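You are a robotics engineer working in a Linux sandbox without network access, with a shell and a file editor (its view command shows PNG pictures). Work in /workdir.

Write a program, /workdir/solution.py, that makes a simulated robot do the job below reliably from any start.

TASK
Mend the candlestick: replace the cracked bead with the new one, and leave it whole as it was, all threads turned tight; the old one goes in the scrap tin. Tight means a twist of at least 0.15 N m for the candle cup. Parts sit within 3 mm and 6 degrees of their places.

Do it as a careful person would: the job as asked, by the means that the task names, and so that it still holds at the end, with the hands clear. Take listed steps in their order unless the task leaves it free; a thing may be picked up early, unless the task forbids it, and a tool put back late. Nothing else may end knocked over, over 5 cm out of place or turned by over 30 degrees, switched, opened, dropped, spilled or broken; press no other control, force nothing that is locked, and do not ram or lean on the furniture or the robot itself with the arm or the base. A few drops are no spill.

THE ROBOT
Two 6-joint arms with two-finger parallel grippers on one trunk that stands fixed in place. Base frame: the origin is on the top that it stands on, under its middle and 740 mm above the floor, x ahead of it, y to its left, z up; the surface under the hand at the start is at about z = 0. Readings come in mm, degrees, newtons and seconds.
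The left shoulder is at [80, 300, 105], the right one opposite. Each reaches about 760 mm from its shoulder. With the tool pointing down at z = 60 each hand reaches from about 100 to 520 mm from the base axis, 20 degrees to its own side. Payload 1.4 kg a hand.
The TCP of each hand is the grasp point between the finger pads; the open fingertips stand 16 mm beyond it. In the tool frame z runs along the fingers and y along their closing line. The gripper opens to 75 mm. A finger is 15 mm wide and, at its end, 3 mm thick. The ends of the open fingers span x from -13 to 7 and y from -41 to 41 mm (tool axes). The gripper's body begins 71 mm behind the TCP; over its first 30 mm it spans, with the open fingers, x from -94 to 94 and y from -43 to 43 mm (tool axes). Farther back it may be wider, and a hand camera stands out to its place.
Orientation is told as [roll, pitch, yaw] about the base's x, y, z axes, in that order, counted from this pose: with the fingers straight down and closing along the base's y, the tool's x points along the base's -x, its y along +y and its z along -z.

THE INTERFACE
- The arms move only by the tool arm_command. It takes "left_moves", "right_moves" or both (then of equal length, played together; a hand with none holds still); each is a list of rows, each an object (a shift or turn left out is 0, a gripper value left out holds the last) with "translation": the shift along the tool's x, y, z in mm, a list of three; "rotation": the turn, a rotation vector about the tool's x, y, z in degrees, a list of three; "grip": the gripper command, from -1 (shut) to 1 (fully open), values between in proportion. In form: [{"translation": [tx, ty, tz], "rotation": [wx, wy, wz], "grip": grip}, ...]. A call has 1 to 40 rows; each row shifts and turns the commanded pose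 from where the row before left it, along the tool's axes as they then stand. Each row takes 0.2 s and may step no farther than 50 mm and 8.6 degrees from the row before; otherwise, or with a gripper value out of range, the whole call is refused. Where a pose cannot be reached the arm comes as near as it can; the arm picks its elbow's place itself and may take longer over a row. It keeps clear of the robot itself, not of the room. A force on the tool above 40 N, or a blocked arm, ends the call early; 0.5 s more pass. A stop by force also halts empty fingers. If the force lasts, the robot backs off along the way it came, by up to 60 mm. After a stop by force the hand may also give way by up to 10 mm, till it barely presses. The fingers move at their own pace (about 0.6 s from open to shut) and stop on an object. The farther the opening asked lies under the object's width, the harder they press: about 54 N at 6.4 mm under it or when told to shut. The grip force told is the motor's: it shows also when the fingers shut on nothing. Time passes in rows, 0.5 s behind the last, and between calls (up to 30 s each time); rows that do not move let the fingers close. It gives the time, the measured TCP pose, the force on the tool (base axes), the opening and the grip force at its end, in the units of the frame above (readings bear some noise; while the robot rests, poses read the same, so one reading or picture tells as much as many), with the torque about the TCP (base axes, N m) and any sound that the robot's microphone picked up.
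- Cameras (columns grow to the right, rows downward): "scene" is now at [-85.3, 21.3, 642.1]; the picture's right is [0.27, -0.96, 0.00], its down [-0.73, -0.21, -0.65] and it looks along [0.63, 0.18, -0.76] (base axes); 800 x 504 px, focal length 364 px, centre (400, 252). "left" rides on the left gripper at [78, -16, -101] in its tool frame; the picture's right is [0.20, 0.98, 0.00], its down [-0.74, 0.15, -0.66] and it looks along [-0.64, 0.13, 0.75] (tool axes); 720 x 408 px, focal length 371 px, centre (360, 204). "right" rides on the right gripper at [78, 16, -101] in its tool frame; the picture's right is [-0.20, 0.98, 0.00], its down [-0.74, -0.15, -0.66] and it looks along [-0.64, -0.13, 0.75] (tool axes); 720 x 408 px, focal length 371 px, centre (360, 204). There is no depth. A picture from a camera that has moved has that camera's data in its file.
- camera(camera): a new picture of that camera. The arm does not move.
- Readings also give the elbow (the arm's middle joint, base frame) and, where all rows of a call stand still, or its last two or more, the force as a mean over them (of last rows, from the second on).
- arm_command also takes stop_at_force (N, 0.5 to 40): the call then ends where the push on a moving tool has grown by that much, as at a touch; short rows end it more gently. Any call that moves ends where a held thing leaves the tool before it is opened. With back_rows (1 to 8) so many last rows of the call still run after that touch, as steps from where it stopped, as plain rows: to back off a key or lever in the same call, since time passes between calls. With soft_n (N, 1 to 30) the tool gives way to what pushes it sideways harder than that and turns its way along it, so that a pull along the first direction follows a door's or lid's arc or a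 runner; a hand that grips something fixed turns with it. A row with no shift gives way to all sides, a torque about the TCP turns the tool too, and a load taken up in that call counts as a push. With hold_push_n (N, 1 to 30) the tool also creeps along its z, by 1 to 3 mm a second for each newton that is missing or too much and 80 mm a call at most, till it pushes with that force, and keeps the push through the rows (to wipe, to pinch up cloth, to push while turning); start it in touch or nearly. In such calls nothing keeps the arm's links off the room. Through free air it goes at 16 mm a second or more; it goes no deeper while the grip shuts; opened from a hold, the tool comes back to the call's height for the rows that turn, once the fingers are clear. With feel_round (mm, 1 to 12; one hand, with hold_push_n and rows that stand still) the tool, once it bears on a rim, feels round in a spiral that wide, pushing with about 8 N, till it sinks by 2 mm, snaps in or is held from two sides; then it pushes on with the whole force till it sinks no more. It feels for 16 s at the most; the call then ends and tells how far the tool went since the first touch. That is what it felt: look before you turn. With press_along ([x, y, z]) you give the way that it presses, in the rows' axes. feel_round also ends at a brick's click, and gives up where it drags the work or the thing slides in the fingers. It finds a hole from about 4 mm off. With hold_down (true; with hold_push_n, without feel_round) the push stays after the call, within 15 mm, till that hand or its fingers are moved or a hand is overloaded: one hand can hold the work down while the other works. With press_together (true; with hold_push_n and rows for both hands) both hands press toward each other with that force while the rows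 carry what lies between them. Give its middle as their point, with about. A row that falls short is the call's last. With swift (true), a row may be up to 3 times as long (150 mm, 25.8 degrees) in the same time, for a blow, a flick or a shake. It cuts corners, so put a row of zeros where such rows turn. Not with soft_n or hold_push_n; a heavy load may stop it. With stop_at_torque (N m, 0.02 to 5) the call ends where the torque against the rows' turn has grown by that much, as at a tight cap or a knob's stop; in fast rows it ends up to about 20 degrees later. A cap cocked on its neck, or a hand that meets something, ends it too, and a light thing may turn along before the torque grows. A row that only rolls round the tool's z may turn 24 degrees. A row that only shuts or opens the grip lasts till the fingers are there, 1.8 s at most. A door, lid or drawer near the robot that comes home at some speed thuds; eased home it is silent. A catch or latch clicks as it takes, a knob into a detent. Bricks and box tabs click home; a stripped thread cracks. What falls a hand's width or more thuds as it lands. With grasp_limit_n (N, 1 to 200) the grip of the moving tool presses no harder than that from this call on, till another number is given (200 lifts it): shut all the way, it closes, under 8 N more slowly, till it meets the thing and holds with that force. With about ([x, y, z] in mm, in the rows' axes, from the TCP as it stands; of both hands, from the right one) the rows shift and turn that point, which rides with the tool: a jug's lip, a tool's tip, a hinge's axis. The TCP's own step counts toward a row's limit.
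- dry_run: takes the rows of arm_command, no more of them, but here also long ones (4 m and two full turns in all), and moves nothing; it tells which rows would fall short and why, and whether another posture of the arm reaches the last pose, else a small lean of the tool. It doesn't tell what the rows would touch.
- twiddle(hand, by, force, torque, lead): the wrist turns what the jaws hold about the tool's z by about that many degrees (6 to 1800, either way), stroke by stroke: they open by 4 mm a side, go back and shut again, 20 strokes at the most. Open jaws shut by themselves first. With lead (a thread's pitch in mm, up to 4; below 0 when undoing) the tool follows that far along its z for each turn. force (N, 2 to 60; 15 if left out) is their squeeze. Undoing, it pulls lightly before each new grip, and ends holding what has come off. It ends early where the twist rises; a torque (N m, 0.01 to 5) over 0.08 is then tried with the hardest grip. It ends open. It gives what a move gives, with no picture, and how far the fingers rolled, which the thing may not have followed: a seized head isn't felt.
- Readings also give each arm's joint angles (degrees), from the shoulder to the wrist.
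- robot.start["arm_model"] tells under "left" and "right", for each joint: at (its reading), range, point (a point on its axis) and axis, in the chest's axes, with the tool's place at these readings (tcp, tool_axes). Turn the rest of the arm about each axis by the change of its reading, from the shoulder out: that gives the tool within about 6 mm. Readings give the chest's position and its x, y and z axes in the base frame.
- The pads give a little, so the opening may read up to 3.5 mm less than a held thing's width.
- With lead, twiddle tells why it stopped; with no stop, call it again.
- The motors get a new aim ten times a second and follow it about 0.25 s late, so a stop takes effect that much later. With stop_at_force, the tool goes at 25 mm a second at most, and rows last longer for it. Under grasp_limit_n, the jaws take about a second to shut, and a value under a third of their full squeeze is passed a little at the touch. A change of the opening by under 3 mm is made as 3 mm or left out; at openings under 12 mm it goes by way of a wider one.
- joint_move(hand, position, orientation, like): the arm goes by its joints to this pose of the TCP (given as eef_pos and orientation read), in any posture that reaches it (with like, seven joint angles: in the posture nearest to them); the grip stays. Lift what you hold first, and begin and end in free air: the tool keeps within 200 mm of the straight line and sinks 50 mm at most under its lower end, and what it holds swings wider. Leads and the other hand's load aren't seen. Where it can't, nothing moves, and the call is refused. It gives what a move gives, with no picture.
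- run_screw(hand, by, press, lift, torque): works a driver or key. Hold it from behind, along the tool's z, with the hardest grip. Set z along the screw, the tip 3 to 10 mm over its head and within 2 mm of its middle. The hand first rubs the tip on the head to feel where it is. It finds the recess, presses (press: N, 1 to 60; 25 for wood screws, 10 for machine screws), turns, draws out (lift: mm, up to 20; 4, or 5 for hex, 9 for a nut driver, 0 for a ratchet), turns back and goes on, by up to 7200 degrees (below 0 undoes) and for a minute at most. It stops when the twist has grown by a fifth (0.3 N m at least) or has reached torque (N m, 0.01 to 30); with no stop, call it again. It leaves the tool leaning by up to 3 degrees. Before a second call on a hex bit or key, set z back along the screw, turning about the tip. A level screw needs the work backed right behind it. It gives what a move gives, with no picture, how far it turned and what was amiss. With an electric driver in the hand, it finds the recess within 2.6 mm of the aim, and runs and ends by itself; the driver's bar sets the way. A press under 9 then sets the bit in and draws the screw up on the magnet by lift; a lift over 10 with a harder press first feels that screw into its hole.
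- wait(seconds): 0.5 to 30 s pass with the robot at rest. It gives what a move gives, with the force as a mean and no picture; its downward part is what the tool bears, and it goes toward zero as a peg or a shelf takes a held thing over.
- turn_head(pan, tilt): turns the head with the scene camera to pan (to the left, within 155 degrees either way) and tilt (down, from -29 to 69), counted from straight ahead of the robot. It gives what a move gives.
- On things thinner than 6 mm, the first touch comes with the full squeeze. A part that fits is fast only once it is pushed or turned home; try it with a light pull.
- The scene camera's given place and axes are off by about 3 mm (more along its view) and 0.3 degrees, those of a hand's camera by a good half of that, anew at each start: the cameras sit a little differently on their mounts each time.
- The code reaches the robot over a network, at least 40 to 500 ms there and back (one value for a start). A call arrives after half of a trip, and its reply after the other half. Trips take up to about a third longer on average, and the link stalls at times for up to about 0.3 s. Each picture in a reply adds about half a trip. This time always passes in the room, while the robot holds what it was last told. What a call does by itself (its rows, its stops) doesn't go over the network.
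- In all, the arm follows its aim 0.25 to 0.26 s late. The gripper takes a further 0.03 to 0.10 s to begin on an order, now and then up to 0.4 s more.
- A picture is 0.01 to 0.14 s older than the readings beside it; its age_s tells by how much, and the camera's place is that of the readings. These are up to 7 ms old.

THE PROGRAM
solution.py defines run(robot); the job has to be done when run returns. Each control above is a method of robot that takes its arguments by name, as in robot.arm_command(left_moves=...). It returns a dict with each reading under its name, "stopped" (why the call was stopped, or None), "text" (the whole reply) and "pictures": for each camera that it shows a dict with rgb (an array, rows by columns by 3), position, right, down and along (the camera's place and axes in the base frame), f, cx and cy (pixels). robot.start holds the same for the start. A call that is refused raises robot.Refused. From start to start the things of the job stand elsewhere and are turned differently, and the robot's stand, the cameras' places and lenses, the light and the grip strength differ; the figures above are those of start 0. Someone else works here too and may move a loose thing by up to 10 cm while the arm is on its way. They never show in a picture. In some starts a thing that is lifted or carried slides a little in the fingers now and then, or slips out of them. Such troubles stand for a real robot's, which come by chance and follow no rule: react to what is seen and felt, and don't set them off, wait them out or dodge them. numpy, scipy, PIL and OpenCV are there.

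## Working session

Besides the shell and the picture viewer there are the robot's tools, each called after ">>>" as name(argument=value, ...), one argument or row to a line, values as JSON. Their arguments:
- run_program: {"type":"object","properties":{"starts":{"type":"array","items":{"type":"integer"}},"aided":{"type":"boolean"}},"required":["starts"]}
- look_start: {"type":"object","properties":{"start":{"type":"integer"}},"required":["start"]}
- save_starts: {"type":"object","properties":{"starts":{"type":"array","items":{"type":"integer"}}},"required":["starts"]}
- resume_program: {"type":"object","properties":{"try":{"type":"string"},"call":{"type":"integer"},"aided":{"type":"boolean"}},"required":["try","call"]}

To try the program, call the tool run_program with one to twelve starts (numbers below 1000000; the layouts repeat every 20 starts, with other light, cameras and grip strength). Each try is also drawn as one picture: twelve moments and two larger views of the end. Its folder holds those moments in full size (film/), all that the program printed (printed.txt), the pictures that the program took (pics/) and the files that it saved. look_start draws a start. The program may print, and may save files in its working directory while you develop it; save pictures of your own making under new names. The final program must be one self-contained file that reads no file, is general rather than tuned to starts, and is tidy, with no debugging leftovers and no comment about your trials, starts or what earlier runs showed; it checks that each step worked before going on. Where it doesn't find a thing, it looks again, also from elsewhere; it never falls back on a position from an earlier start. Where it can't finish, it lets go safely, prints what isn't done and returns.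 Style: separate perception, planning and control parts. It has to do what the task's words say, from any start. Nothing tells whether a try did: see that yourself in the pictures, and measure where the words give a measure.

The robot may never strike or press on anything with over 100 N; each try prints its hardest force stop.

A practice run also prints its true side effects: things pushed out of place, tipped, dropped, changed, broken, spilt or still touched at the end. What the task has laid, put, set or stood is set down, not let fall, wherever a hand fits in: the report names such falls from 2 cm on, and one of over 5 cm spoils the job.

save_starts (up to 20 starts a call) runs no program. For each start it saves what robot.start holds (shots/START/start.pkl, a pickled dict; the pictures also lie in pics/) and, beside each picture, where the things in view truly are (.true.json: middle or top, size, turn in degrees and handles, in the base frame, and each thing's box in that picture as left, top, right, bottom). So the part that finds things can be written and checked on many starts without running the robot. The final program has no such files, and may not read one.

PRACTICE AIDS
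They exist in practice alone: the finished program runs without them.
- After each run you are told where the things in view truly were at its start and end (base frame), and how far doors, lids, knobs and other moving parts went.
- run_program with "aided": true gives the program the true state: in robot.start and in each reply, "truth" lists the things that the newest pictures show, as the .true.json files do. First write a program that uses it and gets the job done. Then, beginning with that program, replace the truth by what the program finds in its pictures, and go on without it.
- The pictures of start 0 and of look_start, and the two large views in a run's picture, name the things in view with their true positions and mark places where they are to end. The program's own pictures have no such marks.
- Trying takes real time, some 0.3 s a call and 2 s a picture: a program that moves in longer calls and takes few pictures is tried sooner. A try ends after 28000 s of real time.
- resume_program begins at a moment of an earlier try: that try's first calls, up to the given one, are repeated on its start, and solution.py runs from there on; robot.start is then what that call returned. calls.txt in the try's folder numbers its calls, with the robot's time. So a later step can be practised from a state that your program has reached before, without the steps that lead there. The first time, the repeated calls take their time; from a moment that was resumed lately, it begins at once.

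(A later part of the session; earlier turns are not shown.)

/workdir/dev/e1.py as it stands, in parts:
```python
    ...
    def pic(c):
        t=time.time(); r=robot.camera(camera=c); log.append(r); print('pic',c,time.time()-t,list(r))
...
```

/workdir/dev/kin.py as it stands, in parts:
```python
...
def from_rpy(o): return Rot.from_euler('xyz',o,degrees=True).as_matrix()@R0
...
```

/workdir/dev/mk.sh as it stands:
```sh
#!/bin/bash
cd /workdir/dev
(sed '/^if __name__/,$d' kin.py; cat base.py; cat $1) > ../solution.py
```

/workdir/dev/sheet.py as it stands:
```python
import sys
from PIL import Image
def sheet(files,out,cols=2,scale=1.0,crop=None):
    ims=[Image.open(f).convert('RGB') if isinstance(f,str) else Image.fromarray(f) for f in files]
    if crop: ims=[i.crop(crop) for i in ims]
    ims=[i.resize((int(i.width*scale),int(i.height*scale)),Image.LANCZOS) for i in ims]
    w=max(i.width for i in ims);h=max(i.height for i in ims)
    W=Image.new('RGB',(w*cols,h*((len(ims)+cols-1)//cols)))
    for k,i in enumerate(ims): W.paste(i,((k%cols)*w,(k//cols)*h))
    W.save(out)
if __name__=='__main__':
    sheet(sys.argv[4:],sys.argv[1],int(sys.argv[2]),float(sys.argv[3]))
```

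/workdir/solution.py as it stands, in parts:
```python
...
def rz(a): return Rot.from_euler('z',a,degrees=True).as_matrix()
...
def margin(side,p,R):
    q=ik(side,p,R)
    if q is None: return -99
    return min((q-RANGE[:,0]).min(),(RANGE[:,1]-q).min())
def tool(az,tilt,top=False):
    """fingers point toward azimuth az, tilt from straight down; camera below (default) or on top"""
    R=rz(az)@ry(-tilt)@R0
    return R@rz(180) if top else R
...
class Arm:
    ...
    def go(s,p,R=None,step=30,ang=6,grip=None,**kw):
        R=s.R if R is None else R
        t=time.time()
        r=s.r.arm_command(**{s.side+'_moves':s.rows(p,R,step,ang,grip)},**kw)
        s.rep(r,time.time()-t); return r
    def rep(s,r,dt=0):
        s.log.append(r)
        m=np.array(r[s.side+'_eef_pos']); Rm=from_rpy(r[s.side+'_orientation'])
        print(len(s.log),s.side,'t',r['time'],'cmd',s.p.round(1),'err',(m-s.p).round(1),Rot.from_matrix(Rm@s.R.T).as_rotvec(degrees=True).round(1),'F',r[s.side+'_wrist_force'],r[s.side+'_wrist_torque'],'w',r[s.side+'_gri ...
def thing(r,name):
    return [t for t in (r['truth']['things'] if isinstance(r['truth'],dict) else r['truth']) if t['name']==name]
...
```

View /tmp/a.png

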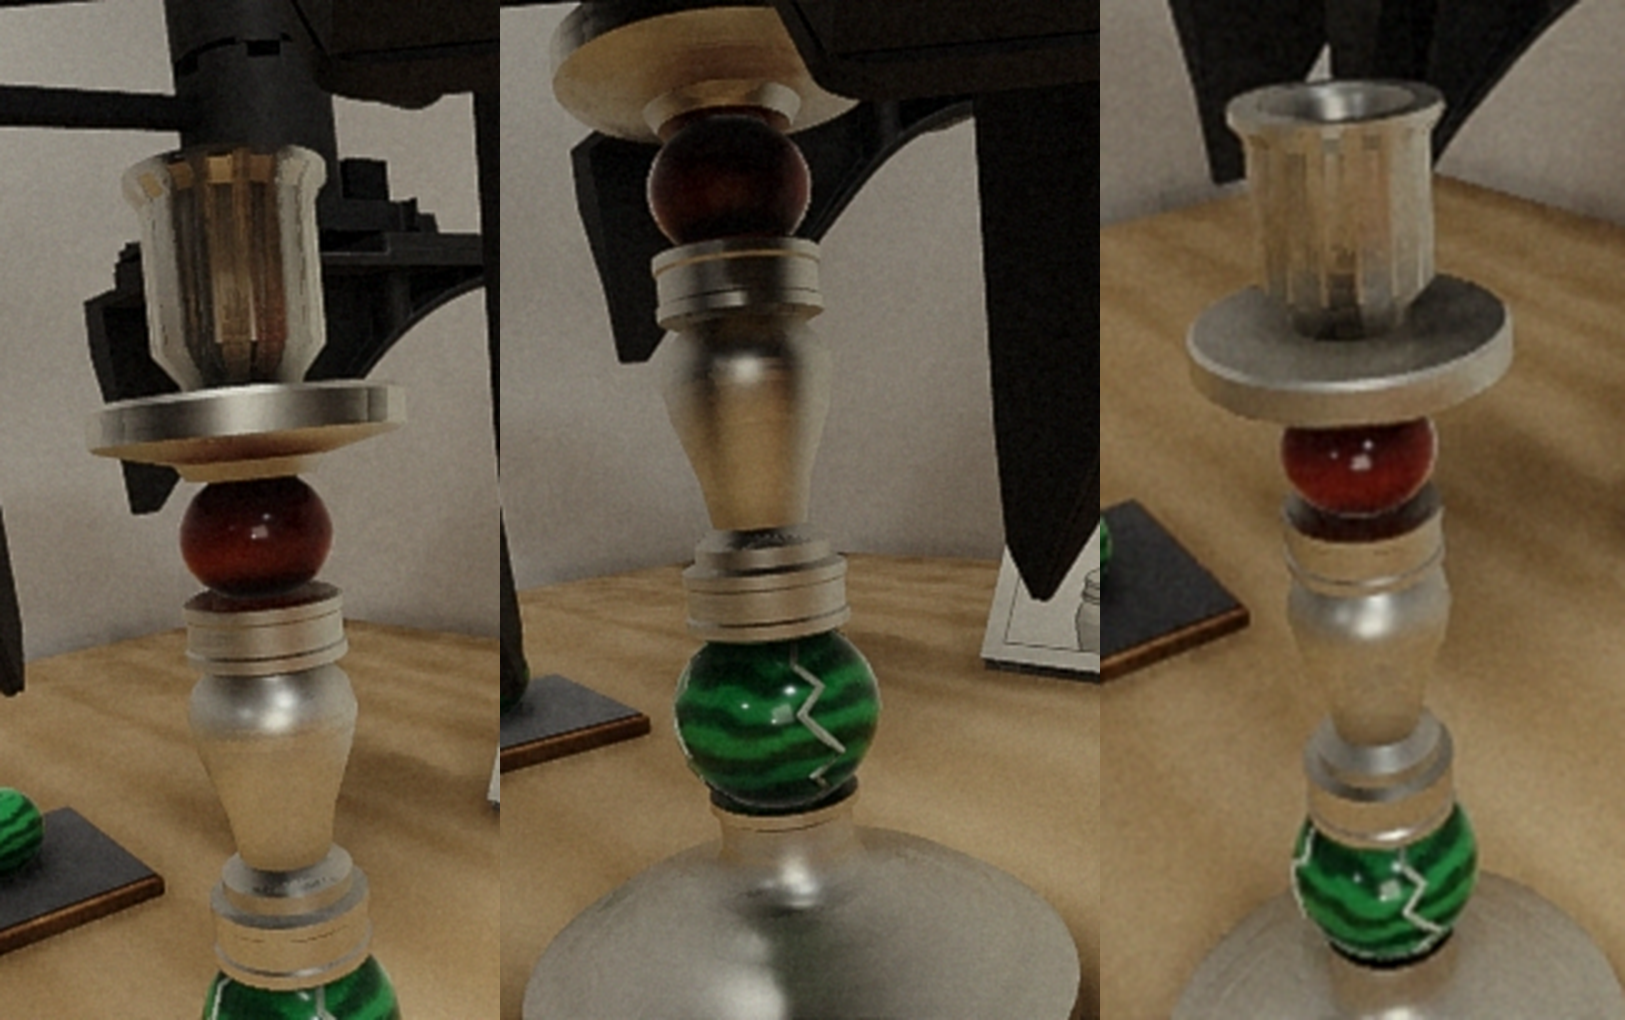

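View /workdir/runs/003_start0/film.png

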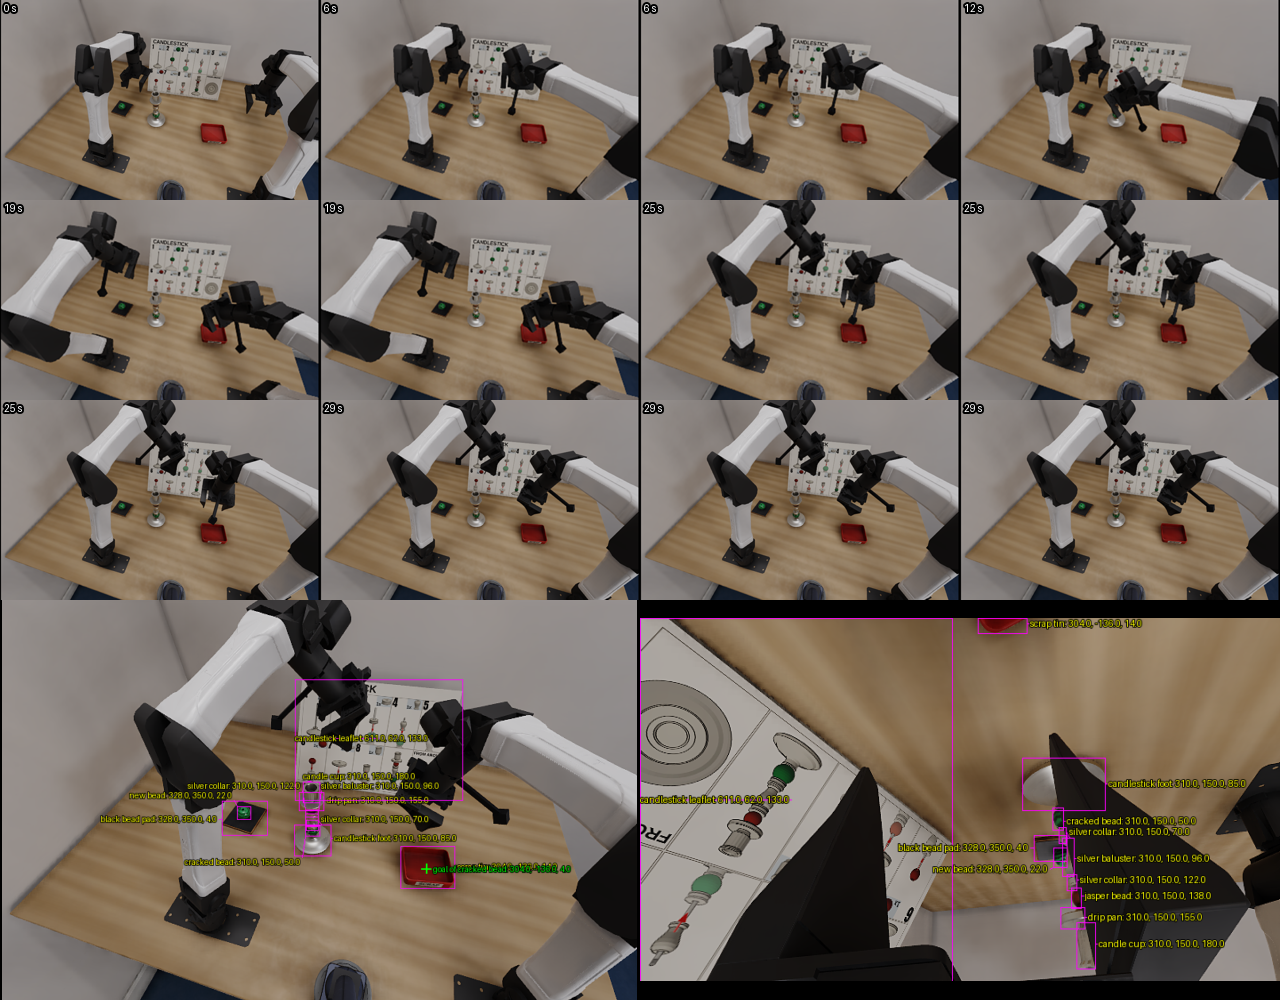

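```bash
cd /workdir/dev; cat > ov.py <<'EOF'
import numpy as np, cv2, pickle
def proj(pic,P):
    d=np.atleast_2d(P)-pic['position']
    z=d@pic['along']
    return np.c_[pic['cx']+pic['f']*(d@pic['right'])/z, pic['cy']+pic['f']*(d@pic['down'])/z]
def ring(c,r,z,n=48):
    a=np.linspace(0,2*np.pi,n)
    return np.c_[c[0]+r*np.cos(a),c[1]+r*np.sin(a),np.full(n,z)]
def draw(im,uv,col=(255,255,0),sc=1):
    cv2.polylines(im,[np.clip((uv*sc)*16,-1e6,1e6).astype(np.int32)],False,col,1,cv2.LINE_AA,4)
EOF
python3 -c "
from ov import *
from sheet import sheet
log=pickle.load(open('../runs/003_start0/log.pkl','rb'))
ims=[]
for r in log:
  for k,p in r.get('pictures',{}).items():
    if k!='right': continue
    im=p['rgb'].copy()
    for rr,z in((47,0),(18,50),(14,70),(14,122),(27,158),(17,198),(13,138)):
        draw(im,proj(p,ring((310,150),rr,z)))
    draw(im,proj(p,ring((328,350),18,22)))
    ims.append(im)
sheet(ims[1:],'/tmp/a.png',3,1.2,(200,0,600,408))
print([t for t in log[6]['truth'] if 'jas' in t['name']])
"
```

```text
[{'name': 'jasper bead', 'centre': [310.0, 150.0, 138.0], 'size': [27.0, 27.0, 20.0], 'yaw': -117.0, 'tilt': 0, 'foot_top_z': [128.0, 148.0]}]
```

View /tmp/a.png

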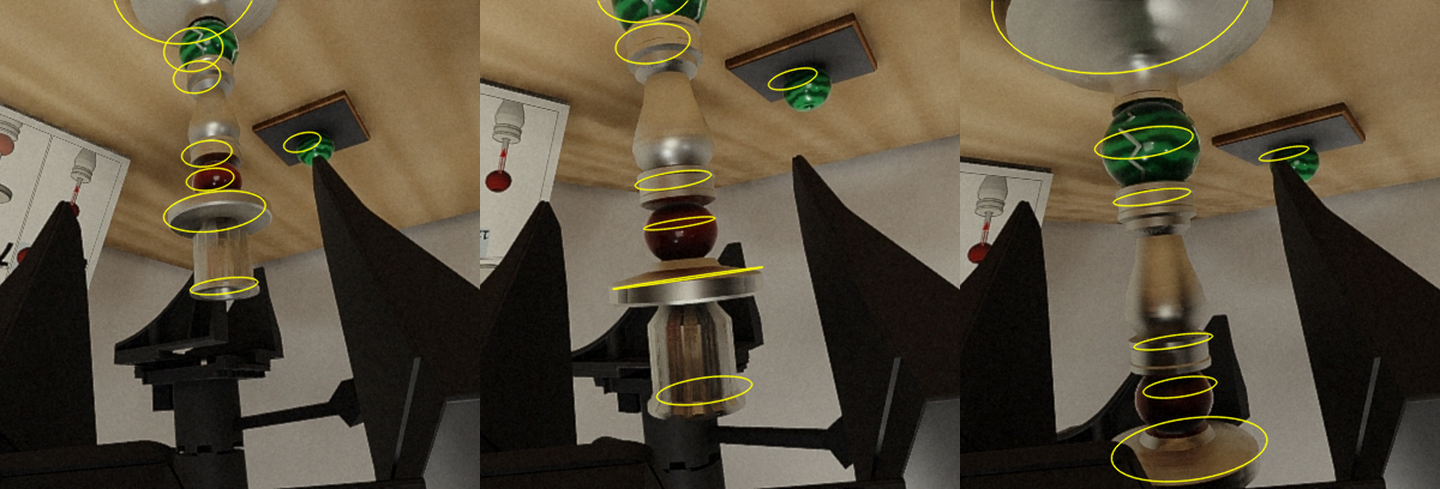

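```bash
cd /workdir/dev; python3 -c "import cv2,scipy,numpy;print(cv2.__version__,scipy.__version__,numpy.__version__,hasattr(cv2,'SIFT_create'))"; cat > e2.py <<'EOF'
def run(robot):
    log=[]; data=[]
    A={'left':Arm(robot,'left',log),'right':Arm(robot,'right',log)}
    lf=thing(robot.start,'candlestick leaflet')[0]; c=np.array(thing(robot.start,'candlestick foot')[0]['centre'][:2])
    T=np.array(lf['centre'])+[-40,0,-10]
    rng=np.random.default_rng(1)
    data.append(('scene',robot.start,robot.start['pictures']['scene'],''))
    def pic(s,r,tag=''):
        data.append((s,r,robot.camera(camera=s)['pictures'][s],tag))
    for s,sg in(('right',-1),('left',1)):
        a=A[s]
        a.go([a.p[0]-60,a.p[1],a.p[2]+60],tool(0,20))
        a.go([330,300*sg,270],tool(0,45))
        n=0
        while n<22:
            p=np.array([rng.uniform(220,400),sg*rng.uniform(-80,330),rng.uniform(245,330) if (s=='left' or n<10) else rng.uniform(90,200)])
            if p[2]<240: p[1]=-rng.uniform(20,330)
            d=T-p; az=np.degrees(np.arctan2(d[1],d[0]))+rng.uniform(-25,25)
            R=tool(az,rng.uniform(15,48))@rz(rng.uniform(-25,25))
            if margin(s,p,R)<4: continue
            a.go(p,R); r=a.go(p,R); pic(s,r); n+=1
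        p=np.array([330,sg*120,270.]); R=tool(-sg*15,40)
        for d in([20,0,0],[-20,0,0],[0,20,0],[0,-20,0],[0,0,20],[0,0,-20]):
            a.go(p+d,R); a.go(p,R,step=5); r=a.go(p,R); pic(s,r,'t%s'%d)
        for d in([5,0,0],[-5,0,0],[0,5,0],[0,-5,0],[0,0,5],[0,0,-5]):
            a.go(p,R@Rot.from_rotvec(d,degrees=True).as_matrix()); a.go(p,R,ang=2); r=a.go(p,R); pic(s,r,'r%s'%d)
        a.go([330,330*sg,270],tool(0,45))
    pickle.dump((data,robot.start['truth']),open('log.pkl','wb'))
EOF
./mk.sh e2.py; sed -i 's/^        print(len(s.log)/        0 and print(len(s.log)/' ../solution.py
```

```text
4.12.0 1.16.1 2.3.5 True
```

>>> run_program(
  starts=[0,20,4],
  aided=true,
)

```text
start 0: the program ran to its end; ended at 226 s after 234 calls; force stops 0; side effects: none; picture: runs/004_start0/film.png
truly, at the start (base frame, mm): candlestick foot middle [310.0, 150.0, 85.0], turned -117.0 degrees; new bead middle [328.0, 350.0, 22.0], turned -95.0 degrees; silver collar middle [310.0, 150.0, 70.0], turned -117.0 degrees; silver baluster middle [310.0, 150.0, 96.0], turned -117.0 degrees; silver collar middle [310.0, 150.0, 122.0], turned -117.0 degrees; drip pan middle [310.0, 150.0, 155.0], turned -117.0 degrees; candle cup middle [310.0, 150.0, 180.0], turned -117.0 degrees; cracked bead middle [310.0, 150.0, 50.0], turned -117.0 degrees; stick tin top [304.0, -136.0, 4.0], turned -80.0 degrees; black bead pad middle [328.0, 350.0, 4.0], turned -95.0 degrees; scrap tin middle [304.0, -136.0, 14.0], turned -80.0 degrees; candlestick leaflet middle [611.0, 62.0, 133.0], turned -85.0 degrees
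truly, at the end (base frame, mm): candlestick foot middle [310.0, 150.0, 85.0], turned -117.0 degrees; new bead middle [328.0, 350.0, 22.0], turned -95.0 degrees; silver collar middle [310.0, 150.0, 70.0], turned -117.0 degrees; silver baluster middle [310.0, 150.0, 96.0], turned -117.0 degrees; silver collar middle [310.0, 150.0, 122.0], turned -117.0 degrees; drip pan middle [310.0, 150.0, 155.0], turned -117.0 degrees; candle cup middle [310.0, 150.0, 180.0], turned -117.0 degrees; cracked bead middle [310.0, 150.0, 50.0], turned -117.0 degrees; stick tin top [304.0, -136.0, 4.0], turned -80.0 degrees; black bead pad middle [328.0, 350.0, 4.0], turned -95.0 degrees; scrap tin middle [304.0, -136.0, 14.0], turned -80.0 degrees; candlestick leaflet middle [611.0, 62.0, 133.0], turned -85.0 degrees

start 20: the program ran to its end; ended at 230 s after 234 calls; force stops 0; side effects: none; picture: runs/004_start20/film.png
truly, at the start (base frame, mm): candlestick foot middle [310.0, 150.0, 85.0], turned -117.0 degrees; new bead middle [328.0, 350.0, 22.0], turned -95.0 degrees; silver collar middle [310.0, 150.0, 70.0], turned -117.0 degrees; silver baluster middle [310.0, 150.0, 96.0], turned -117.0 degrees; silver collar middle [310.0, 150.0, 122.0], turned -117.0 degrees; drip pan middle [310.0, 150.0, 155.0], turned -117.0 degrees; candle cup middle [310.0, 150.0, 180.0], turned -117.0 degrees; cracked bead middle [310.0, 150.0, 50.0], turned -117.0 degrees; stick tin top [304.0, -136.0, 4.0], turned -80.0 degrees; black bead pad middle [328.0, 350.0, 4.0], turned -95.0 degrees; scrap tin middle [304.0, -136.0, 14.0], turned -80.0 degrees; candlestick leaflet middle [611.0, 62.0, 133.0], turned -85.0 degrees
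truly, at the end (base frame, mm): candlestick foot middle [310.0, 150.0, 85.0], turned -117.0 degrees; new bead middle [328.0, 350.0, 22.0], turned -95.0 degrees; silver collar middle [310.0, 150.0, 70.0], turned -117.0 degrees; silver baluster middle [310.0, 150.0, 96.0], turned -117.0 degrees; silver collar middle [310.0, 150.0, 122.0], turned -117.0 degrees; drip pan middle [310.0, 150.0, 155.0], turned -117.0 degrees; candle cup middle [310.0, 150.0, 180.0], turned -117.0 degrees; cracked bead middle [310.0, 150.0, 50.0], turned -117.0 degrees; stick tin top [304.0, -136.0, 4.0], turned -80.0 degrees; black bead pad middle [328.0, 350.0, 4.0], turned -95.0 degrees; scrap tin middle [304.0, -136.0, 14.0], turned -80.0 degrees; candlestick leaflet middle [611.0, 62.0, 133.0], turned -85.0 degrees

start 4: the program ran to its end; ended at 232 s after 234 calls; force stops 0; side effects: none; picture: runs/004_start4/film.png
truly, at the start (base frame, mm): candlestick foot middle [243.0, 39.0, 85.0], turned -68.0 degrees; new bead middle [297.0, 199.0, 22.0], turned -73.0 degrees; silver collar middle [243.0, 39.0, 70.0], turned -68.0 degrees; silver baluster middle [243.0, 39.0, 96.0], turned -68.0 degrees; silver collar middle [243.0, 39.0, 122.0], turned -68.0 degrees; drip pan middle [243.0, 39.0, 155.0], turned -68.0 degrees; candle cup middle [243.0, 39.0, 180.0], turned -68.0 degrees; cracked bead middle [243.0, 39.0, 50.0], turned -68.0 degrees; stick tin top [316.0, -184.0, 4.0], turned -67.0 degrees; black bead pad middle [297.0, 199.0, 4.0], turned -73.0 degrees; scrap tin middle [316.0, -184.0, 14.0], turned -67.0 degrees; candlestick leaflet middle [587.0, 88.0, 133.0], turned -91.0 degrees
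truly, at the end (base frame, mm): candlestick foot middle [243.0, 39.0, 85.0], turned -68.0 degrees; new bead middle [297.0, 199.0, 22.0], turned -73.0 degrees; silver collar middle [243.0, 39.0, 70.0], turned -68.0 degrees; silver baluster middle [243.0, 39.0, 96.0], turned -68.0 degrees; silver collar middle [243.0, 39.0, 122.0], turned -68.0 degrees; drip pan middle [243.0, 39.0, 155.0], turned -68.0 degrees; candle cup middle [243.0, 39.0, 180.0], turned -68.0 degrees; cracked bead middle [243.0, 39.0, 50.0], turned -68.0 degrees; stick tin top [316.0, -184.0, 4.0], turned -67.0 degrees; black bead pad middle [297.0, 199.0, 4.0], turned -73.0 degrees; scrap tin middle [316.0, -184.0, 14.0], turned -67.0 degrees; candlestick leaflet middle [587.0, 88.0, 133.0], turned -91.0 degrees
```

```bash
cd /workdir/dev; cat > ba.py <<'EOF'
import numpy as np, cv2, pickle, sys, scipy.sparse as sp
from scipy.optimize import least_squares
from scipy.spatial.transform import Rotation as Rot
from ov import *
from sheet import sheet
run=sys.argv[1]
data,truth=pickle.load(open(f'../runs/{run}/log.pkl','rb'))
lf=[t for t in truth if 'leaflet' in t['name']][0]
# rectify every picture on the leaflet's rough plane, match there
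yaw=np.radians(lf['yaw']); ex=np.array([np.cos(yaw),np.sin(yaw),0]); back=np.array([-np.sin(yaw),np.cos(yaw),0])
lean=np.radians(30); ey=back*np.sin(lean)+np.array([0,0,np.cos(lean)])
O=np.array(lf['centre'])*[1,1,0]-back*96
S=1.5
def Hplane(p):
    K=np.array([[p['f'],0,p['cx']-.5],[0,p['f'],p['cy']-.5],[0,0,1]]); Rc=np.array([p['right'],p['down'],p['along']])
    return K@Rc@np.c_[ex/S,-ey/S,O-ex*260+ey*350-p['position']]
ims=[cv2.warpPerspective(d[2]['rgb'],Hplane(d[2]),(int(520*S),int(400*S)),flags=cv2.WARP_INVERSE_MAP|cv2.INTER_CUBIC) for d in data]
sheet([ims[i] for i in(0,1,2,3,5,14,24,36,40)],'/tmp/a.png',3,0.55)
EOF
python3 ba.py 004_start0
```

```text
(no output)
```

View /tmp/a.png

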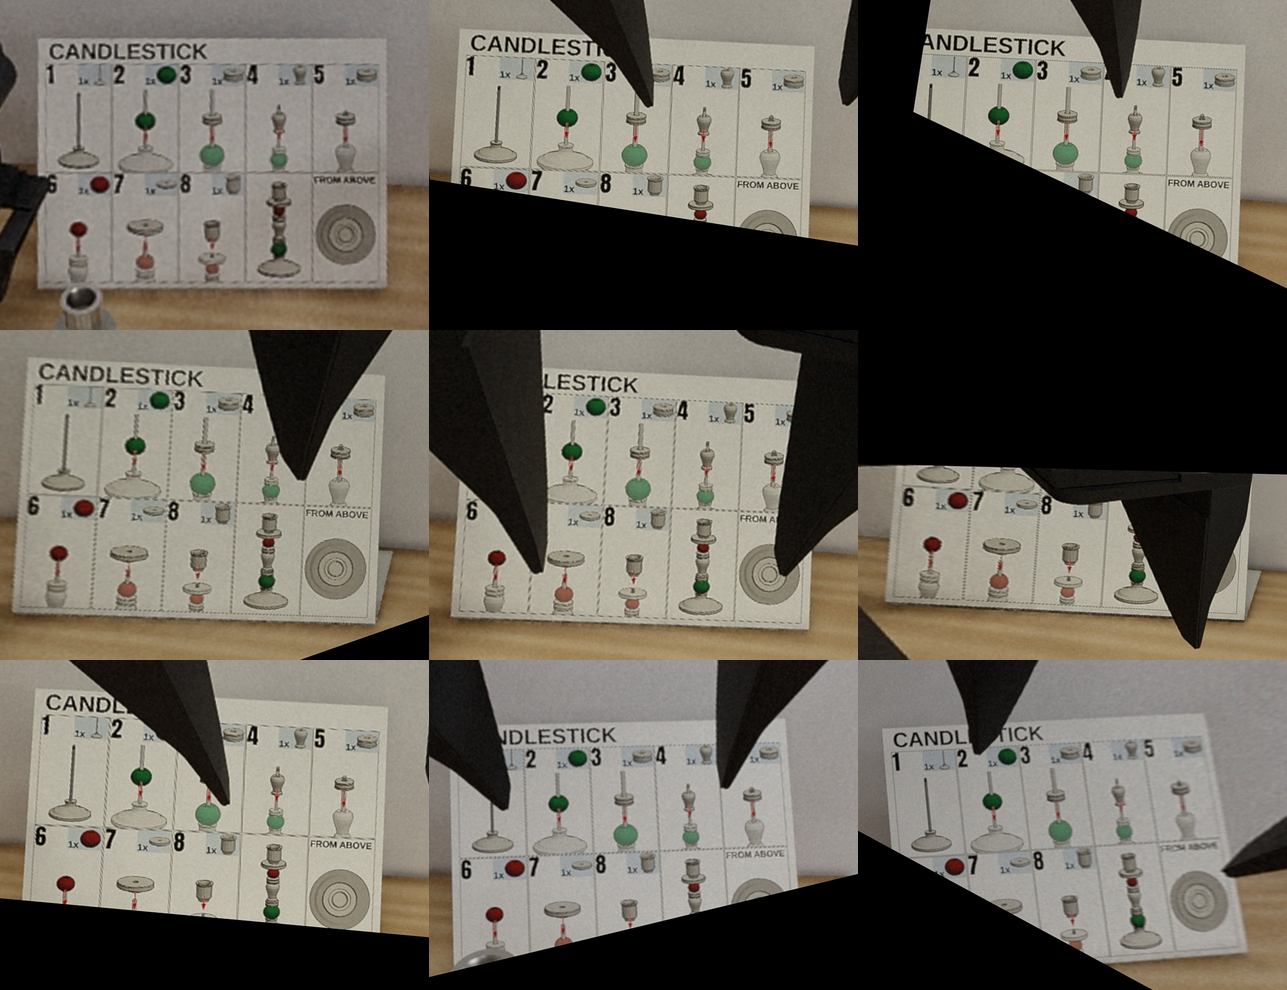

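```bash
cd /workdir/dev; cat >> ba.py <<'EOF'
sift=cv2.SIFT_create(contrastThreshold=0.02)
G=[cv2.cvtColor(i,cv2.COLOR_RGB2GRAY) for i in ims]
def valid(g):
    m=(cv2.GaussianBlur(g,(0,0),2)<55).astype(np.uint8)
    m=cv2.morphologyEx(m,cv2.MORPH_OPEN,np.ones((15,15),np.uint8))
    return 1-cv2.dilate(m,np.ones((15,15),np.uint8))
V=[valid(g) for g in G]
F=[sift.detectAndCompute(g,v) for g,v in zip(G,V)]
def hom(a,b):
    if a[1] is None or len(a[0])<8: return None
    ms=[m for m,n in cv2.BFMatcher().knnMatch(a[1],b[1],2) if m.distance<.8*n.distance]
    if len(ms)<12: return None
    H,inl=cv2.findHomography(np.float32([b[0][m.trainIdx].pt for m in ms]),np.float32([a[0][m.queryIdx].pt for m in ms]),cv2.RANSAC,3)
    return H if H is not None and inl.sum()>=12 else None
sz=G[0].shape[::-1]
def hp(g):
    g=g.astype(np.float32); return cv2.GaussianBlur(g,(0,0),.8)/(cv2.GaussianBlur(g,(0,0),6)+10)
ref=G[0]; Fr=F[0]
for it in range(3):
    Hs=[hom(f,Fr) for f in F]
    st=[]
    for g,v,H in zip(G,V,Hs):
        if H is None: continue
        w=cv2.warpPerspective(g,H,sz,flags=cv2.WARP_INVERSE_MAP|cv2.INTER_CUBIC).astype(np.float32); m=cv2.warpPerspective(v,H,sz,flags=cv2.WARP_INVERSE_MAP)
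        w*=160/np.percentile(w[m>0],80); w[m==0]=np.nan; st.append(w)
    ref=np.nan_to_num(np.nanmedian(st,0),nan=150).clip(0,255).astype(np.uint8); Fr=sift.detectAndCompute(ref,None)
cv2.imwrite('/tmp/ref.png',ref)
mask=np.zeros_like(ref); mask[85:510,85:690]=1
pts=cv2.goodFeaturesToTrack(ref,250,0.02,12,mask=mask,blockSize=7)[:,0].round().astype(int)
rh=hp(ref); obs=[]
for k,(g,v,H) in enumerate(zip(G,V,Hs)):
    if H is None: continue
    Ht=Hplane(data[k][2])@H
    g0=cv2.cvtColor(data[k][2]['rgb'],cv2.COLOR_RGB2GRAY)
    w=hp(cv2.warpPerspective(g0,Ht,sz,flags=cv2.WARP_INVERSE_MAP|cv2.INTER_CUBIC)); m=cv2.warpPerspective(v,H,sz,flags=cv2.WARP_INVERSE_MAP)
    o=[]
    for j,(x,y) in enumerate(pts):
        if m[y-17:y+18,x-17:x+18].min()==0: continue
        c=cv2.matchTemplate(w[y-17:y+18,x-17:x+18],rh[y-12:y+13,x-12:x+13],cv2.TM_CCOEFF_NORMED)
        b,a=np.unravel_index(c.argmax(),c.shape)
        if c[b,a]<.75 or min(a,b)==0 or max(a,b)==10: continue
        dx=.5*(c[b,a-1]-c[b,a+1])/(c[b,a-1]-2*c[b,a]+c[b,a+1]); dy=.5*(c[b-1,a]-c[b+1,a])/(c[b-1,a]-2*c[b,a]+c[b+1,a])
        q=Ht@[x+a-5+dx,y+b-5+dy,1]; o.append((k,j,q[0]/q[2]+.5,q[1]/q[2]+.5))
    if len(o)>=25: obs+=o
obs=np.array(obs)
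P=O-ex*260+ey*350+np.outer(pts[:,0],ex/S)-np.outer(pts[:,1],ey/S)
print(len(set(obs[:,0])),'views',len(obs),'obs')
for d in data: del d[2]['rgb']; d[1].pop('pictures',None)
pickle.dump((data,obs,P,ex,ey),open(f'/tmp/obs_{run}.pkl','wb'))
EOF
for r in 004_start0 004_start20 004_start4; do python3 -W ignore ba.py $r; done
cat > ba2.py <<'EOF'
import numpy as np, cv2, pickle, sys, scipy.sparse as sp
from scipy.optimize import least_squares
from kin import *
np.set_printoptions(suppress=True,linewidth=200,precision=2)
run=sys.argv[1]
data,obs,P,ex,ey=pickle.load(open(f'/tmp/obs_{run}.pkl','rb'))
ks=sorted(set(obs[:,0].astype(int))); idx={k:i for i,k in enumerate(ks)}
ki=np.array([idx[k] for k in obs[:,0].astype(int)]); pj=obs[:,1].astype(int)
C0=np.array([data[k][2]['position'] for k in ks]); RC=np.array([Rot.from_matrix(np.array([data[k][2][a] for a in('right','down','along')]).T).as_matrix() for k in ks])
f=np.array([data[k][2]['f'] for k in ks]); cc=np.array([[data[k][2]['cx'],data[k][2]['cy']] for k in ks])
n=len(ks); m=len(P); nz=np.cross(ex,ey); Pm=P.mean(0)
def un(x):
    d=x[:6*n].reshape(n,6); q=x[6*n:6*n+2*m].reshape(m,2); g=x[-3:]
    Q=P+np.outer(q[:,0],ex)+np.outer(q[:,1],ey)+np.outer(g[0]+g[1]*((P-Pm)@ex)/100+g[2]*((P-Pm)@ey)/100,nz)
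    return d,C0+d[:,:3],Rot.from_rotvec(d[:,3:],degrees=True).as_matrix()@RC,Q
def res(x):
    d,C,R,Q=un(x)
    v=np.einsum('nij,ni->nj',R[ki],Q[pj]-C[ki])
    r=(v[:,:2]/v[:,2:]*f[ki,None]+cc[ki]-obs[:,2:])/.2
    w=np.tile([1/30]*3+[1/10]*3,(n,1)); w[0]=[1/3]*3+[1/.3]*3
    return np.r_[r.ravel(),(d*w).ravel(),x[6*n:]/20]
N=6*n+2*m+3
Sp=sp.lil_matrix((2*len(obs)+N,N))
for i in range(len(obs)):
    Sp[2*i:2*i+2,6*ki[i]:6*ki[i]+6]=1; Sp[2*i:2*i+2,6*n+2*pj[i]:6*n+2*pj[i]+2]=1; Sp[2*i:2*i+2,-3:]=1
for i in range(N): Sp[2*len(obs)+i,i]=1
from scipy.optimize._numdiff import approx_derivative,group_columns
gr=group_columns(Sp); x=np.zeros(N)
for it in range(14):
    r=res(x); J=approx_derivative(res,x,sparsity=(Sp,gr),abs_step=1e-4,method='2-point')
    w=np.ones(len(r)); 
    if it>3: w[:2*len(obs)]=1/(1+(r[:2*len(obs)]/2)**2)
    A=(J.T@sp.diags(w)@J).toarray(); x-=np.linalg.solve(A,J.T@(w*r))
print('rms px',.2*np.median(abs(res(x)[:2*len(obs)]))*1.48)
d,C,R,Q=un(x); out=[]
for i,k in enumerate(ks):
    s,r,p,tag=data[k]
    if s=='scene': print(d[i]); continue
    tp=np.array(r[s+'_eef_pos']); Rt=from_rpy(r[s+'_orientation']); D=R[i]@RC[i].T
    tt=C[i]+D@(tp-C0[i]); out.append((s,r,tp,Rt,tt,D@Rt,tag,(ki==i).sum()))
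    if len(sys.argv)>2: print(s[0],(ki==i).sum(),np.array(r[s+'_joint angles'])[[0,1,3,4,5,6]].round(),'dp',(tt-tp).round(1),'drot base',d[i,3:],'tool',Rt.T@d[i,3:],tag)
pickle.dump(out,open(f'/tmp/pose_{run}.pkl','wb'))
EOF
python3 ba2.py 004_start0 v; python3 ba2.py 004_start20; python3 ba2.py 004_start4
```

```text
68 views 8415 obs
68 views 8150 obs
68 views 7678 obs
rms px 0.0524074743678392
[-0.04 -0.89  0.59 -0.04  0.05  0.08]
r 131 [ 39.   7.  63.  73. 106.  23.] dp [ 1.6  2.2 -0.3] drot base [-2.54 -1.17 -0.22] tool [ 2.21 -0.64 -1.6 ] 
r 105 [ 34.   9.  59.  76. 101.  36.] dp [ 0.6  3.5 -1.2] drot base [-2.7  -1.1   0.06] tool [ 1.99 -1.12 -1.82] 
r 165 [ 29. -25.  91.  78.  79. -18.] dp [ 1.6  0.4 -1.3] drot base [-2.47 -1.32 -0.19] tool [ 2.16  1.05 -1.46] 
r 167 [ 33.   8.  66.  83.  88. -23.] dp [ 1.4  1.7 -0.9] drot base [-2.6  -1.33  0.4 ] tool [ 2.18  1.33 -1.46] 
r 152 [45. -5. 78. 79. 91. 27.] dp [ 2.2  2.2 -2.2] drot base [-2.45 -1.86  0.2 ] tool [ 2.51 -0.84 -1.6 ] 
r 180 [ 42. -24. 105.  53.  96.  -5.] dp [ 1.   1.9 -0.7] drot base [-2.24 -1.37 -0.49] tool [ 2.11  0.49 -1.57] 
r 107 [39. 26. 30. 82. 94. 11.] dp [ 0.1  5.2 -1.5] drot base [-2.55 -1.31 -0.21] tool [ 2.28  0.04 -1.75] 
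r 174 [ 12. -14.  89.  82.  77. -29.] dp [ 0.4  0.2 -1.7] drot base [-2.85 -0.58  0.5 ] tool [ 1.93  1.56 -1.6 ] 
r 157 [  7.  -4.  74.  76.  67. -42.] dp [ 0.4  2.1 -2.6] drot base [-2.73 -0.28 -0.06] tool [ 1.27  2.04 -1.33] 
r 137 [ 46.  -9.  82.  83.  91. -14.] dp [ 1.9  1.5 -0.6] drot base [-2.27 -1.9   0.35] tool [ 2.39  0.88 -1.55] 
r 107 [ 26. -53. 147.  40.  84.  17.] dp [ 2.5  0.3 -3.1] drot base [-2.42 -1.02 -0.46] tool [ 2.14 -0.35 -1.55] 
r 50 [ -3.   1.  90.  74.  78. -45.] dp [-0.7  1.2 -1.8] drot base [-2.69  0.29  1.  ] tool [ 1.29  2.04 -1.59] 
r 52 [ 48. -10. 113.  60.  99.  43.] dp [ 3.   0.1 -2.5] drot base [-2.34 -1.98  0.82] tool [ 2.07 -1.74 -1.66] 
r 41 [ 28.  -0. 111.  51.  82. -29.] dp [ 0.6  1.5 -1.9] drot base [-2.81 -1.22  0.88] tool [ 2.08  1.67 -1.74] 
r 161 [ 53. -42. 141.  38. 106.   8.] dp [ 3.5  0.4 -0.5] drot base [-2.1  -1.84 -0.45] tool [ 2.32 -0.19 -1.6 ] 
r 109 [ 63. -18. 133.  28. 104.  10.] dp [ 3.4  1.6 -1.3] drot base [-1.99 -2.3  -0.27] tool [ 2.54 -0.12 -1.7 ] 
r 83 [ 26. -16. 127.  32.  92.   8.] dp [ 1.6  0.3 -1.9] drot base [-2.61 -0.81 -0.2 ] tool [ 2.34  0.05 -1.44] 
r 132 [ 16. -26. 108.  79.  71. -30.] dp [ 0.6 -0.6 -3. ] drot base [-2.85 -0.96  0.74] tool [ 2.08  1.63 -1.62] 
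r 156 [ 31. -35. 132.  52.  85. -11.] dp [ 2.1 -0.7 -1.8] drot base [-2.55 -1.31 -0.01] tool [ 2.35  0.77 -1.44] 
r 52 [ -0. -16. 116.  56.  76. -26.] dp [-0.   0.3 -2.9] drot base [-2.79  0.06  0.52] tool [ 1.9   1.43 -1.56] 
r 51 [-15.  -9. 113.  70.  57. -99.] dp [-2.1  1.7 -4.4] drot base [-2.67  0.55  1.28] tool [-1.16  2.39 -1.42] 
r 131 [ 38.  -6.  82.  66. 104.  18.] dp [ 2.   1.5 -0.2] drot base [-2.54 -1.2  -0.23] tool [ 2.26 -0.48 -1.6 ] t[20, 0, 0]
r 135 [ 39.  -7.  83.  67. 105.  19.] dp [ 0.3  2.6 -0.3] drot base [-2.55 -1.33  0.04] tool [ 2.15 -0.63 -1.8 ] t[-20, 0, 0]
r 133 [ 39.  -6.  82.  67. 105.  19.] dp [ 0.9  3.  -0. ] drot base [-2.58 -1.25  0.03] tool [ 2.15 -0.55 -1.81] t[0, 20, 0]
r 132 [ 38.  -7.  83.  67. 104.  18.] dp [ 1.8  1.5 -0.2] drot base [-2.54 -1.2  -0.21] tool [ 2.26 -0.49 -1.61] t[0, -20, 0]
r 134 [ 39.  -7.  83.  67. 104.  18.] dp [ 1.8  1.4 -0.2] drot base [-2.57 -1.2  -0.14] tool [ 2.25 -0.48 -1.66] t[0, 0, 20]
r 124 [ 38.  -8.  84.  66. 104.  18.] dp [ 1.5  1.7 -0.1] drot base [-2.5  -1.23 -0.18] tool [ 2.21 -0.53 -1.63] t[0, 0, -20]
r 132 [ 39.  -6.  83.  67. 106.  19.] dp [ 0.9  2.6 -0.1] drot base [-2.56 -1.25  0.06] tool [ 2.11 -0.55 -1.83] r[5, 0, 0]
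r 124 [ 39.  -7.  84.  66. 105.  18.] dp [ 1.5  1.4 -0. ] drot base [-2.51 -1.24 -0.23] tool [ 2.25 -0.54 -1.6 ] r[-5, 0, 0]
r 134 [ 39.  -6.  83.  67. 104.  19.] dp [ 1.6  1.5 -0.2] drot base [-2.57 -1.22 -0.2 ] tool [ 2.3  -0.51 -1.62] r[0, 5, 0]
r 123 [ 39.  -7.  83.  66. 106.  19.] dp [0.8 2.5 0.2] drot base [-2.54 -1.31  0.06] tool [ 2.1  -0.6  -1.84] r[0, -5, 0]
r 132 [ 39.  -7.  83.  66. 105.  19.] dp [ 1.6  1.3 -0.4] drot base [-2.53 -1.22 -0.27] tool [ 2.29 -0.53 -1.57] r[0, 0, 5]
r 125 [ 39.  -7.  83.  66. 105.  18.] dp [ 0.8  2.8 -0.1] drot base [-2.57 -1.27  0.05] tool [ 2.13 -0.54 -1.85] r[0, 0, -5]
l 143 [ -1. -16.  91.  74.  60. -53.] dp [3.3 0.1 8.3] drot base [ 2.7  -4.94 -2.78] tool [-2.41 -0.86  5.73] 
l 129 [ 44.  -4.  72.  78. 108.  39.] dp [-0.7 -5.   8.2] drot base [ 1.05 -3.16 -3.12] tool [ 1.19 -2.58  3.57] 
l 122 [ 38. -24.  96.  61.  92.  -7.] dp [-0.4 -6.6 12.1] drot base [ 1.16 -4.38 -2.7 ] tool [-0.88 -2.86  4.35] 
l 149 [ 18. -21.  92.  77.  81.  -9.] dp [ 2.9 -2.5  7.7] drot base [ 1.61 -4.37 -3.42] tool [-1.12 -2.78  4.94] 
l 137 [36. -8. 83. 77. 95. 10.] dp [ 2.2 -5.6  6.7] drot base [ 0.63 -3.66 -3.52] tool [-0.13 -2.98  4.15] 
l 145 [  5. -15.  90.  67.  71. -42.] dp [ 2.5 -1.4 10. ] drot base [ 2.72 -4.4  -3.01] tool [-2.19 -1.48  5.37] 
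l 159 [ 57.   1.  81.  71. 121.  70.] dp [-3.6 -5.9  6.8] drot base [ 0.98 -2.3  -3.02] tool [ 1.93 -1.56  3.04] 
l 116 [37. -6. 88. 58. 98. 31.] dp [-0.3 -4.8  7.9] drot base [ 1.45 -3.79 -3.09] tool [ 0.8  -2.78  4.2 ] 
l 141 [ 27. -19.  89.  78.  95. -12.] dp [ 2.2 -4.9  9. ] drot base [ 1.36 -3.55 -3.54] tool [-1.06 -2.78  4.26] 
l 93 [ 42.  -2.  76.  68. 112.  44.] dp [-1.1 -3.4  8.5] drot base [ 1.65 -2.89 -2.78] tool [ 1.2  -2.38  3.42] 
l 129 [ 38.  -5.  74.  82. 104.  28.] dp [-0.  -5.9  7.2] drot base [ 0.95 -3.14 -3.69] tool [ 0.87 -2.86  3.93] 
l 127 [ 15.   3.  62.  81.  83. -25.] dp [ 3.3 -3.1  8.8] drot base [ 2.03 -3.96 -3.42] tool [-1.71 -2.26  4.85] 
l 105 [ 23.   2.  62.  75.  91. -18.] dp [ 2.3 -3.6 11. ] drot base [ 2.04 -3.75 -2.86] tool [-1.42 -2.4   4.31] 
l 148 [ 19. -13.  85.  81.  84.  -0.] dp [ 3.1 -2.3  5.8] drot base [ 1.41 -4.18 -3.76] tool [-0.67 -2.97  4.93] 
l 142 [ 49. -31.  98.  72. 112.   5.] dp [-1.6 -6.9 11.1] drot base [ 0.86 -3.29 -2.86] tool [-0.19 -2.96  3.31] 
l 120 [ 34. -11.  85.  67. 104.  30.] dp [-0.6 -3.7  9.1] drot base [ 1.75 -3.38 -3.14] tool [ 0.88 -2.78  3.98] 
l 139 [ 36. -14.  84.  78.  90. -16.] dp [ 2.4 -7.2  8.6] drot base [ 0.62 -4.06 -3.24] tool [-1.47 -2.64  4.28] 
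l 134 [-12.  -6.  85.  72.  62. -25.] dp [2.4 4.8 6. ] drot base [ 3.64 -4.08 -3.05] tool [-1.73 -1.82  5.73] 
l 121 [  5.  -1.  64.  83.  60. -34.] dp [ 3.8 -0.2  8.1] drot base [ 2.27 -5.18 -2.62] tool [-2.11 -1.55  5.66] 
l 122 [ -6. -10.  83.  74.  66. -11.] dp [2.1 3.5 6. ] drot base [ 3.37 -4.23 -3.15] tool [-1.2  -2.28  5.7 ] 
l 147 [ 13. -28.  88.  82.  70. -38.] dp [ 2.2 -2.6 11. ] drot base [ 1.85 -4.94 -2.74] tool [-2.18 -1.84  5.22] 
l 148 [ 28. -15.  95.  61.  97.  27.] dp [ 0.6 -1.2  8.4] drot base [ 1.87 -3.55 -2.94] tool [ 0.6  -2.83  4.05] 
l 107 [ 39.  -6.  83.  66. 104.  18.] dp [ 0.6 -4.6  9.2] drot base [ 1.35 -3.26 -2.98] tool [ 0.26 -2.77  3.69] t[20, 0, 0]
l 109 [ 39.  -7.  84.  67. 106.  19.] dp [-0.2 -5.7  9. ] drot base [ 1.36 -3.29 -3.23] tool [ 0.37 -2.85  3.86] t[-20, 0, 0]
l 109 [ 39.  -8.  84.  66. 104.  18.] dp [ 0.8 -4.2  9. ] drot base [ 1.37 -3.29 -3.01] tool [ 0.22 -2.8   3.72] t[0, 20, 0]
l 105 [ 39.  -7.  83.  66. 105.  19.] dp [-0.4 -5.9  9.1] drot base [ 1.37 -3.3  -3.2 ] tool [ 0.38 -2.84  3.85] t[0, -20, 0]
l 110 [ 39.  -7.  83.  67. 105.  19.] dp [-0.1 -6.   8.9] drot base [ 1.41 -3.26 -3.25] tool [ 0.36 -2.81  3.89] t[0, 0, 20]
l 110 [ 39.  -7.  84.  66. 105.  19.] dp [-0.5 -5.9  9. ] drot base [ 1.35 -3.35 -3.17] tool [ 0.39 -2.89  3.82] t[0, 0, -20]
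l 108 [ 39.  -7.  83.  66. 105.  18.] dp [ 0.7 -4.5  8.9] drot base [ 1.36 -3.29 -2.98] tool [ 0.25 -2.81  3.68] r[5, 0, 0]
l 109 [ 39.  -6.  83.  67. 106.  19.] dp [-0.4 -5.8  9. ] drot base [ 1.37 -3.27 -3.28] tool [ 0.4  -2.84  3.89] r[-5, 0, 0]
l 108 [ 39.  -7.  83.  67. 105.  19.] dp [ 0.3 -4.8  9. ] drot base [ 1.37 -3.29 -3.05] tool [ 0.26 -2.83  3.73] r[0, 5, 0]
l 110 [ 39.  -8.  84.  66. 106.  19.] dp [-0.5 -5.9  9.3] drot base [ 1.38 -3.3  -3.19] tool [ 0.4  -2.84  3.85] r[0, -5, 0]
l 109 [ 39.  -7.  83.  66. 105.  19.] dp [-0.3 -5.9  9.1] drot base [ 1.38 -3.34 -3.27] tool [ 0.39 -2.86  3.92] r[0, 0, 5]
l 106 [ 39.  -7.  83.  66. 105.  19.] dp [ 0.5 -4.7  9.1] drot base [ 1.33 -3.27 -2.95] tool [ 0.26 -2.81  3.64] r[0, 0, -5]
rms px 0.04969630123393983
[-0.66 -0.12  0.74  0.02  0.06  0.  ]
rms px 0.049254533648989705
[-0.26 -0.34  0.46 -0.09 -0.    0.12]
```

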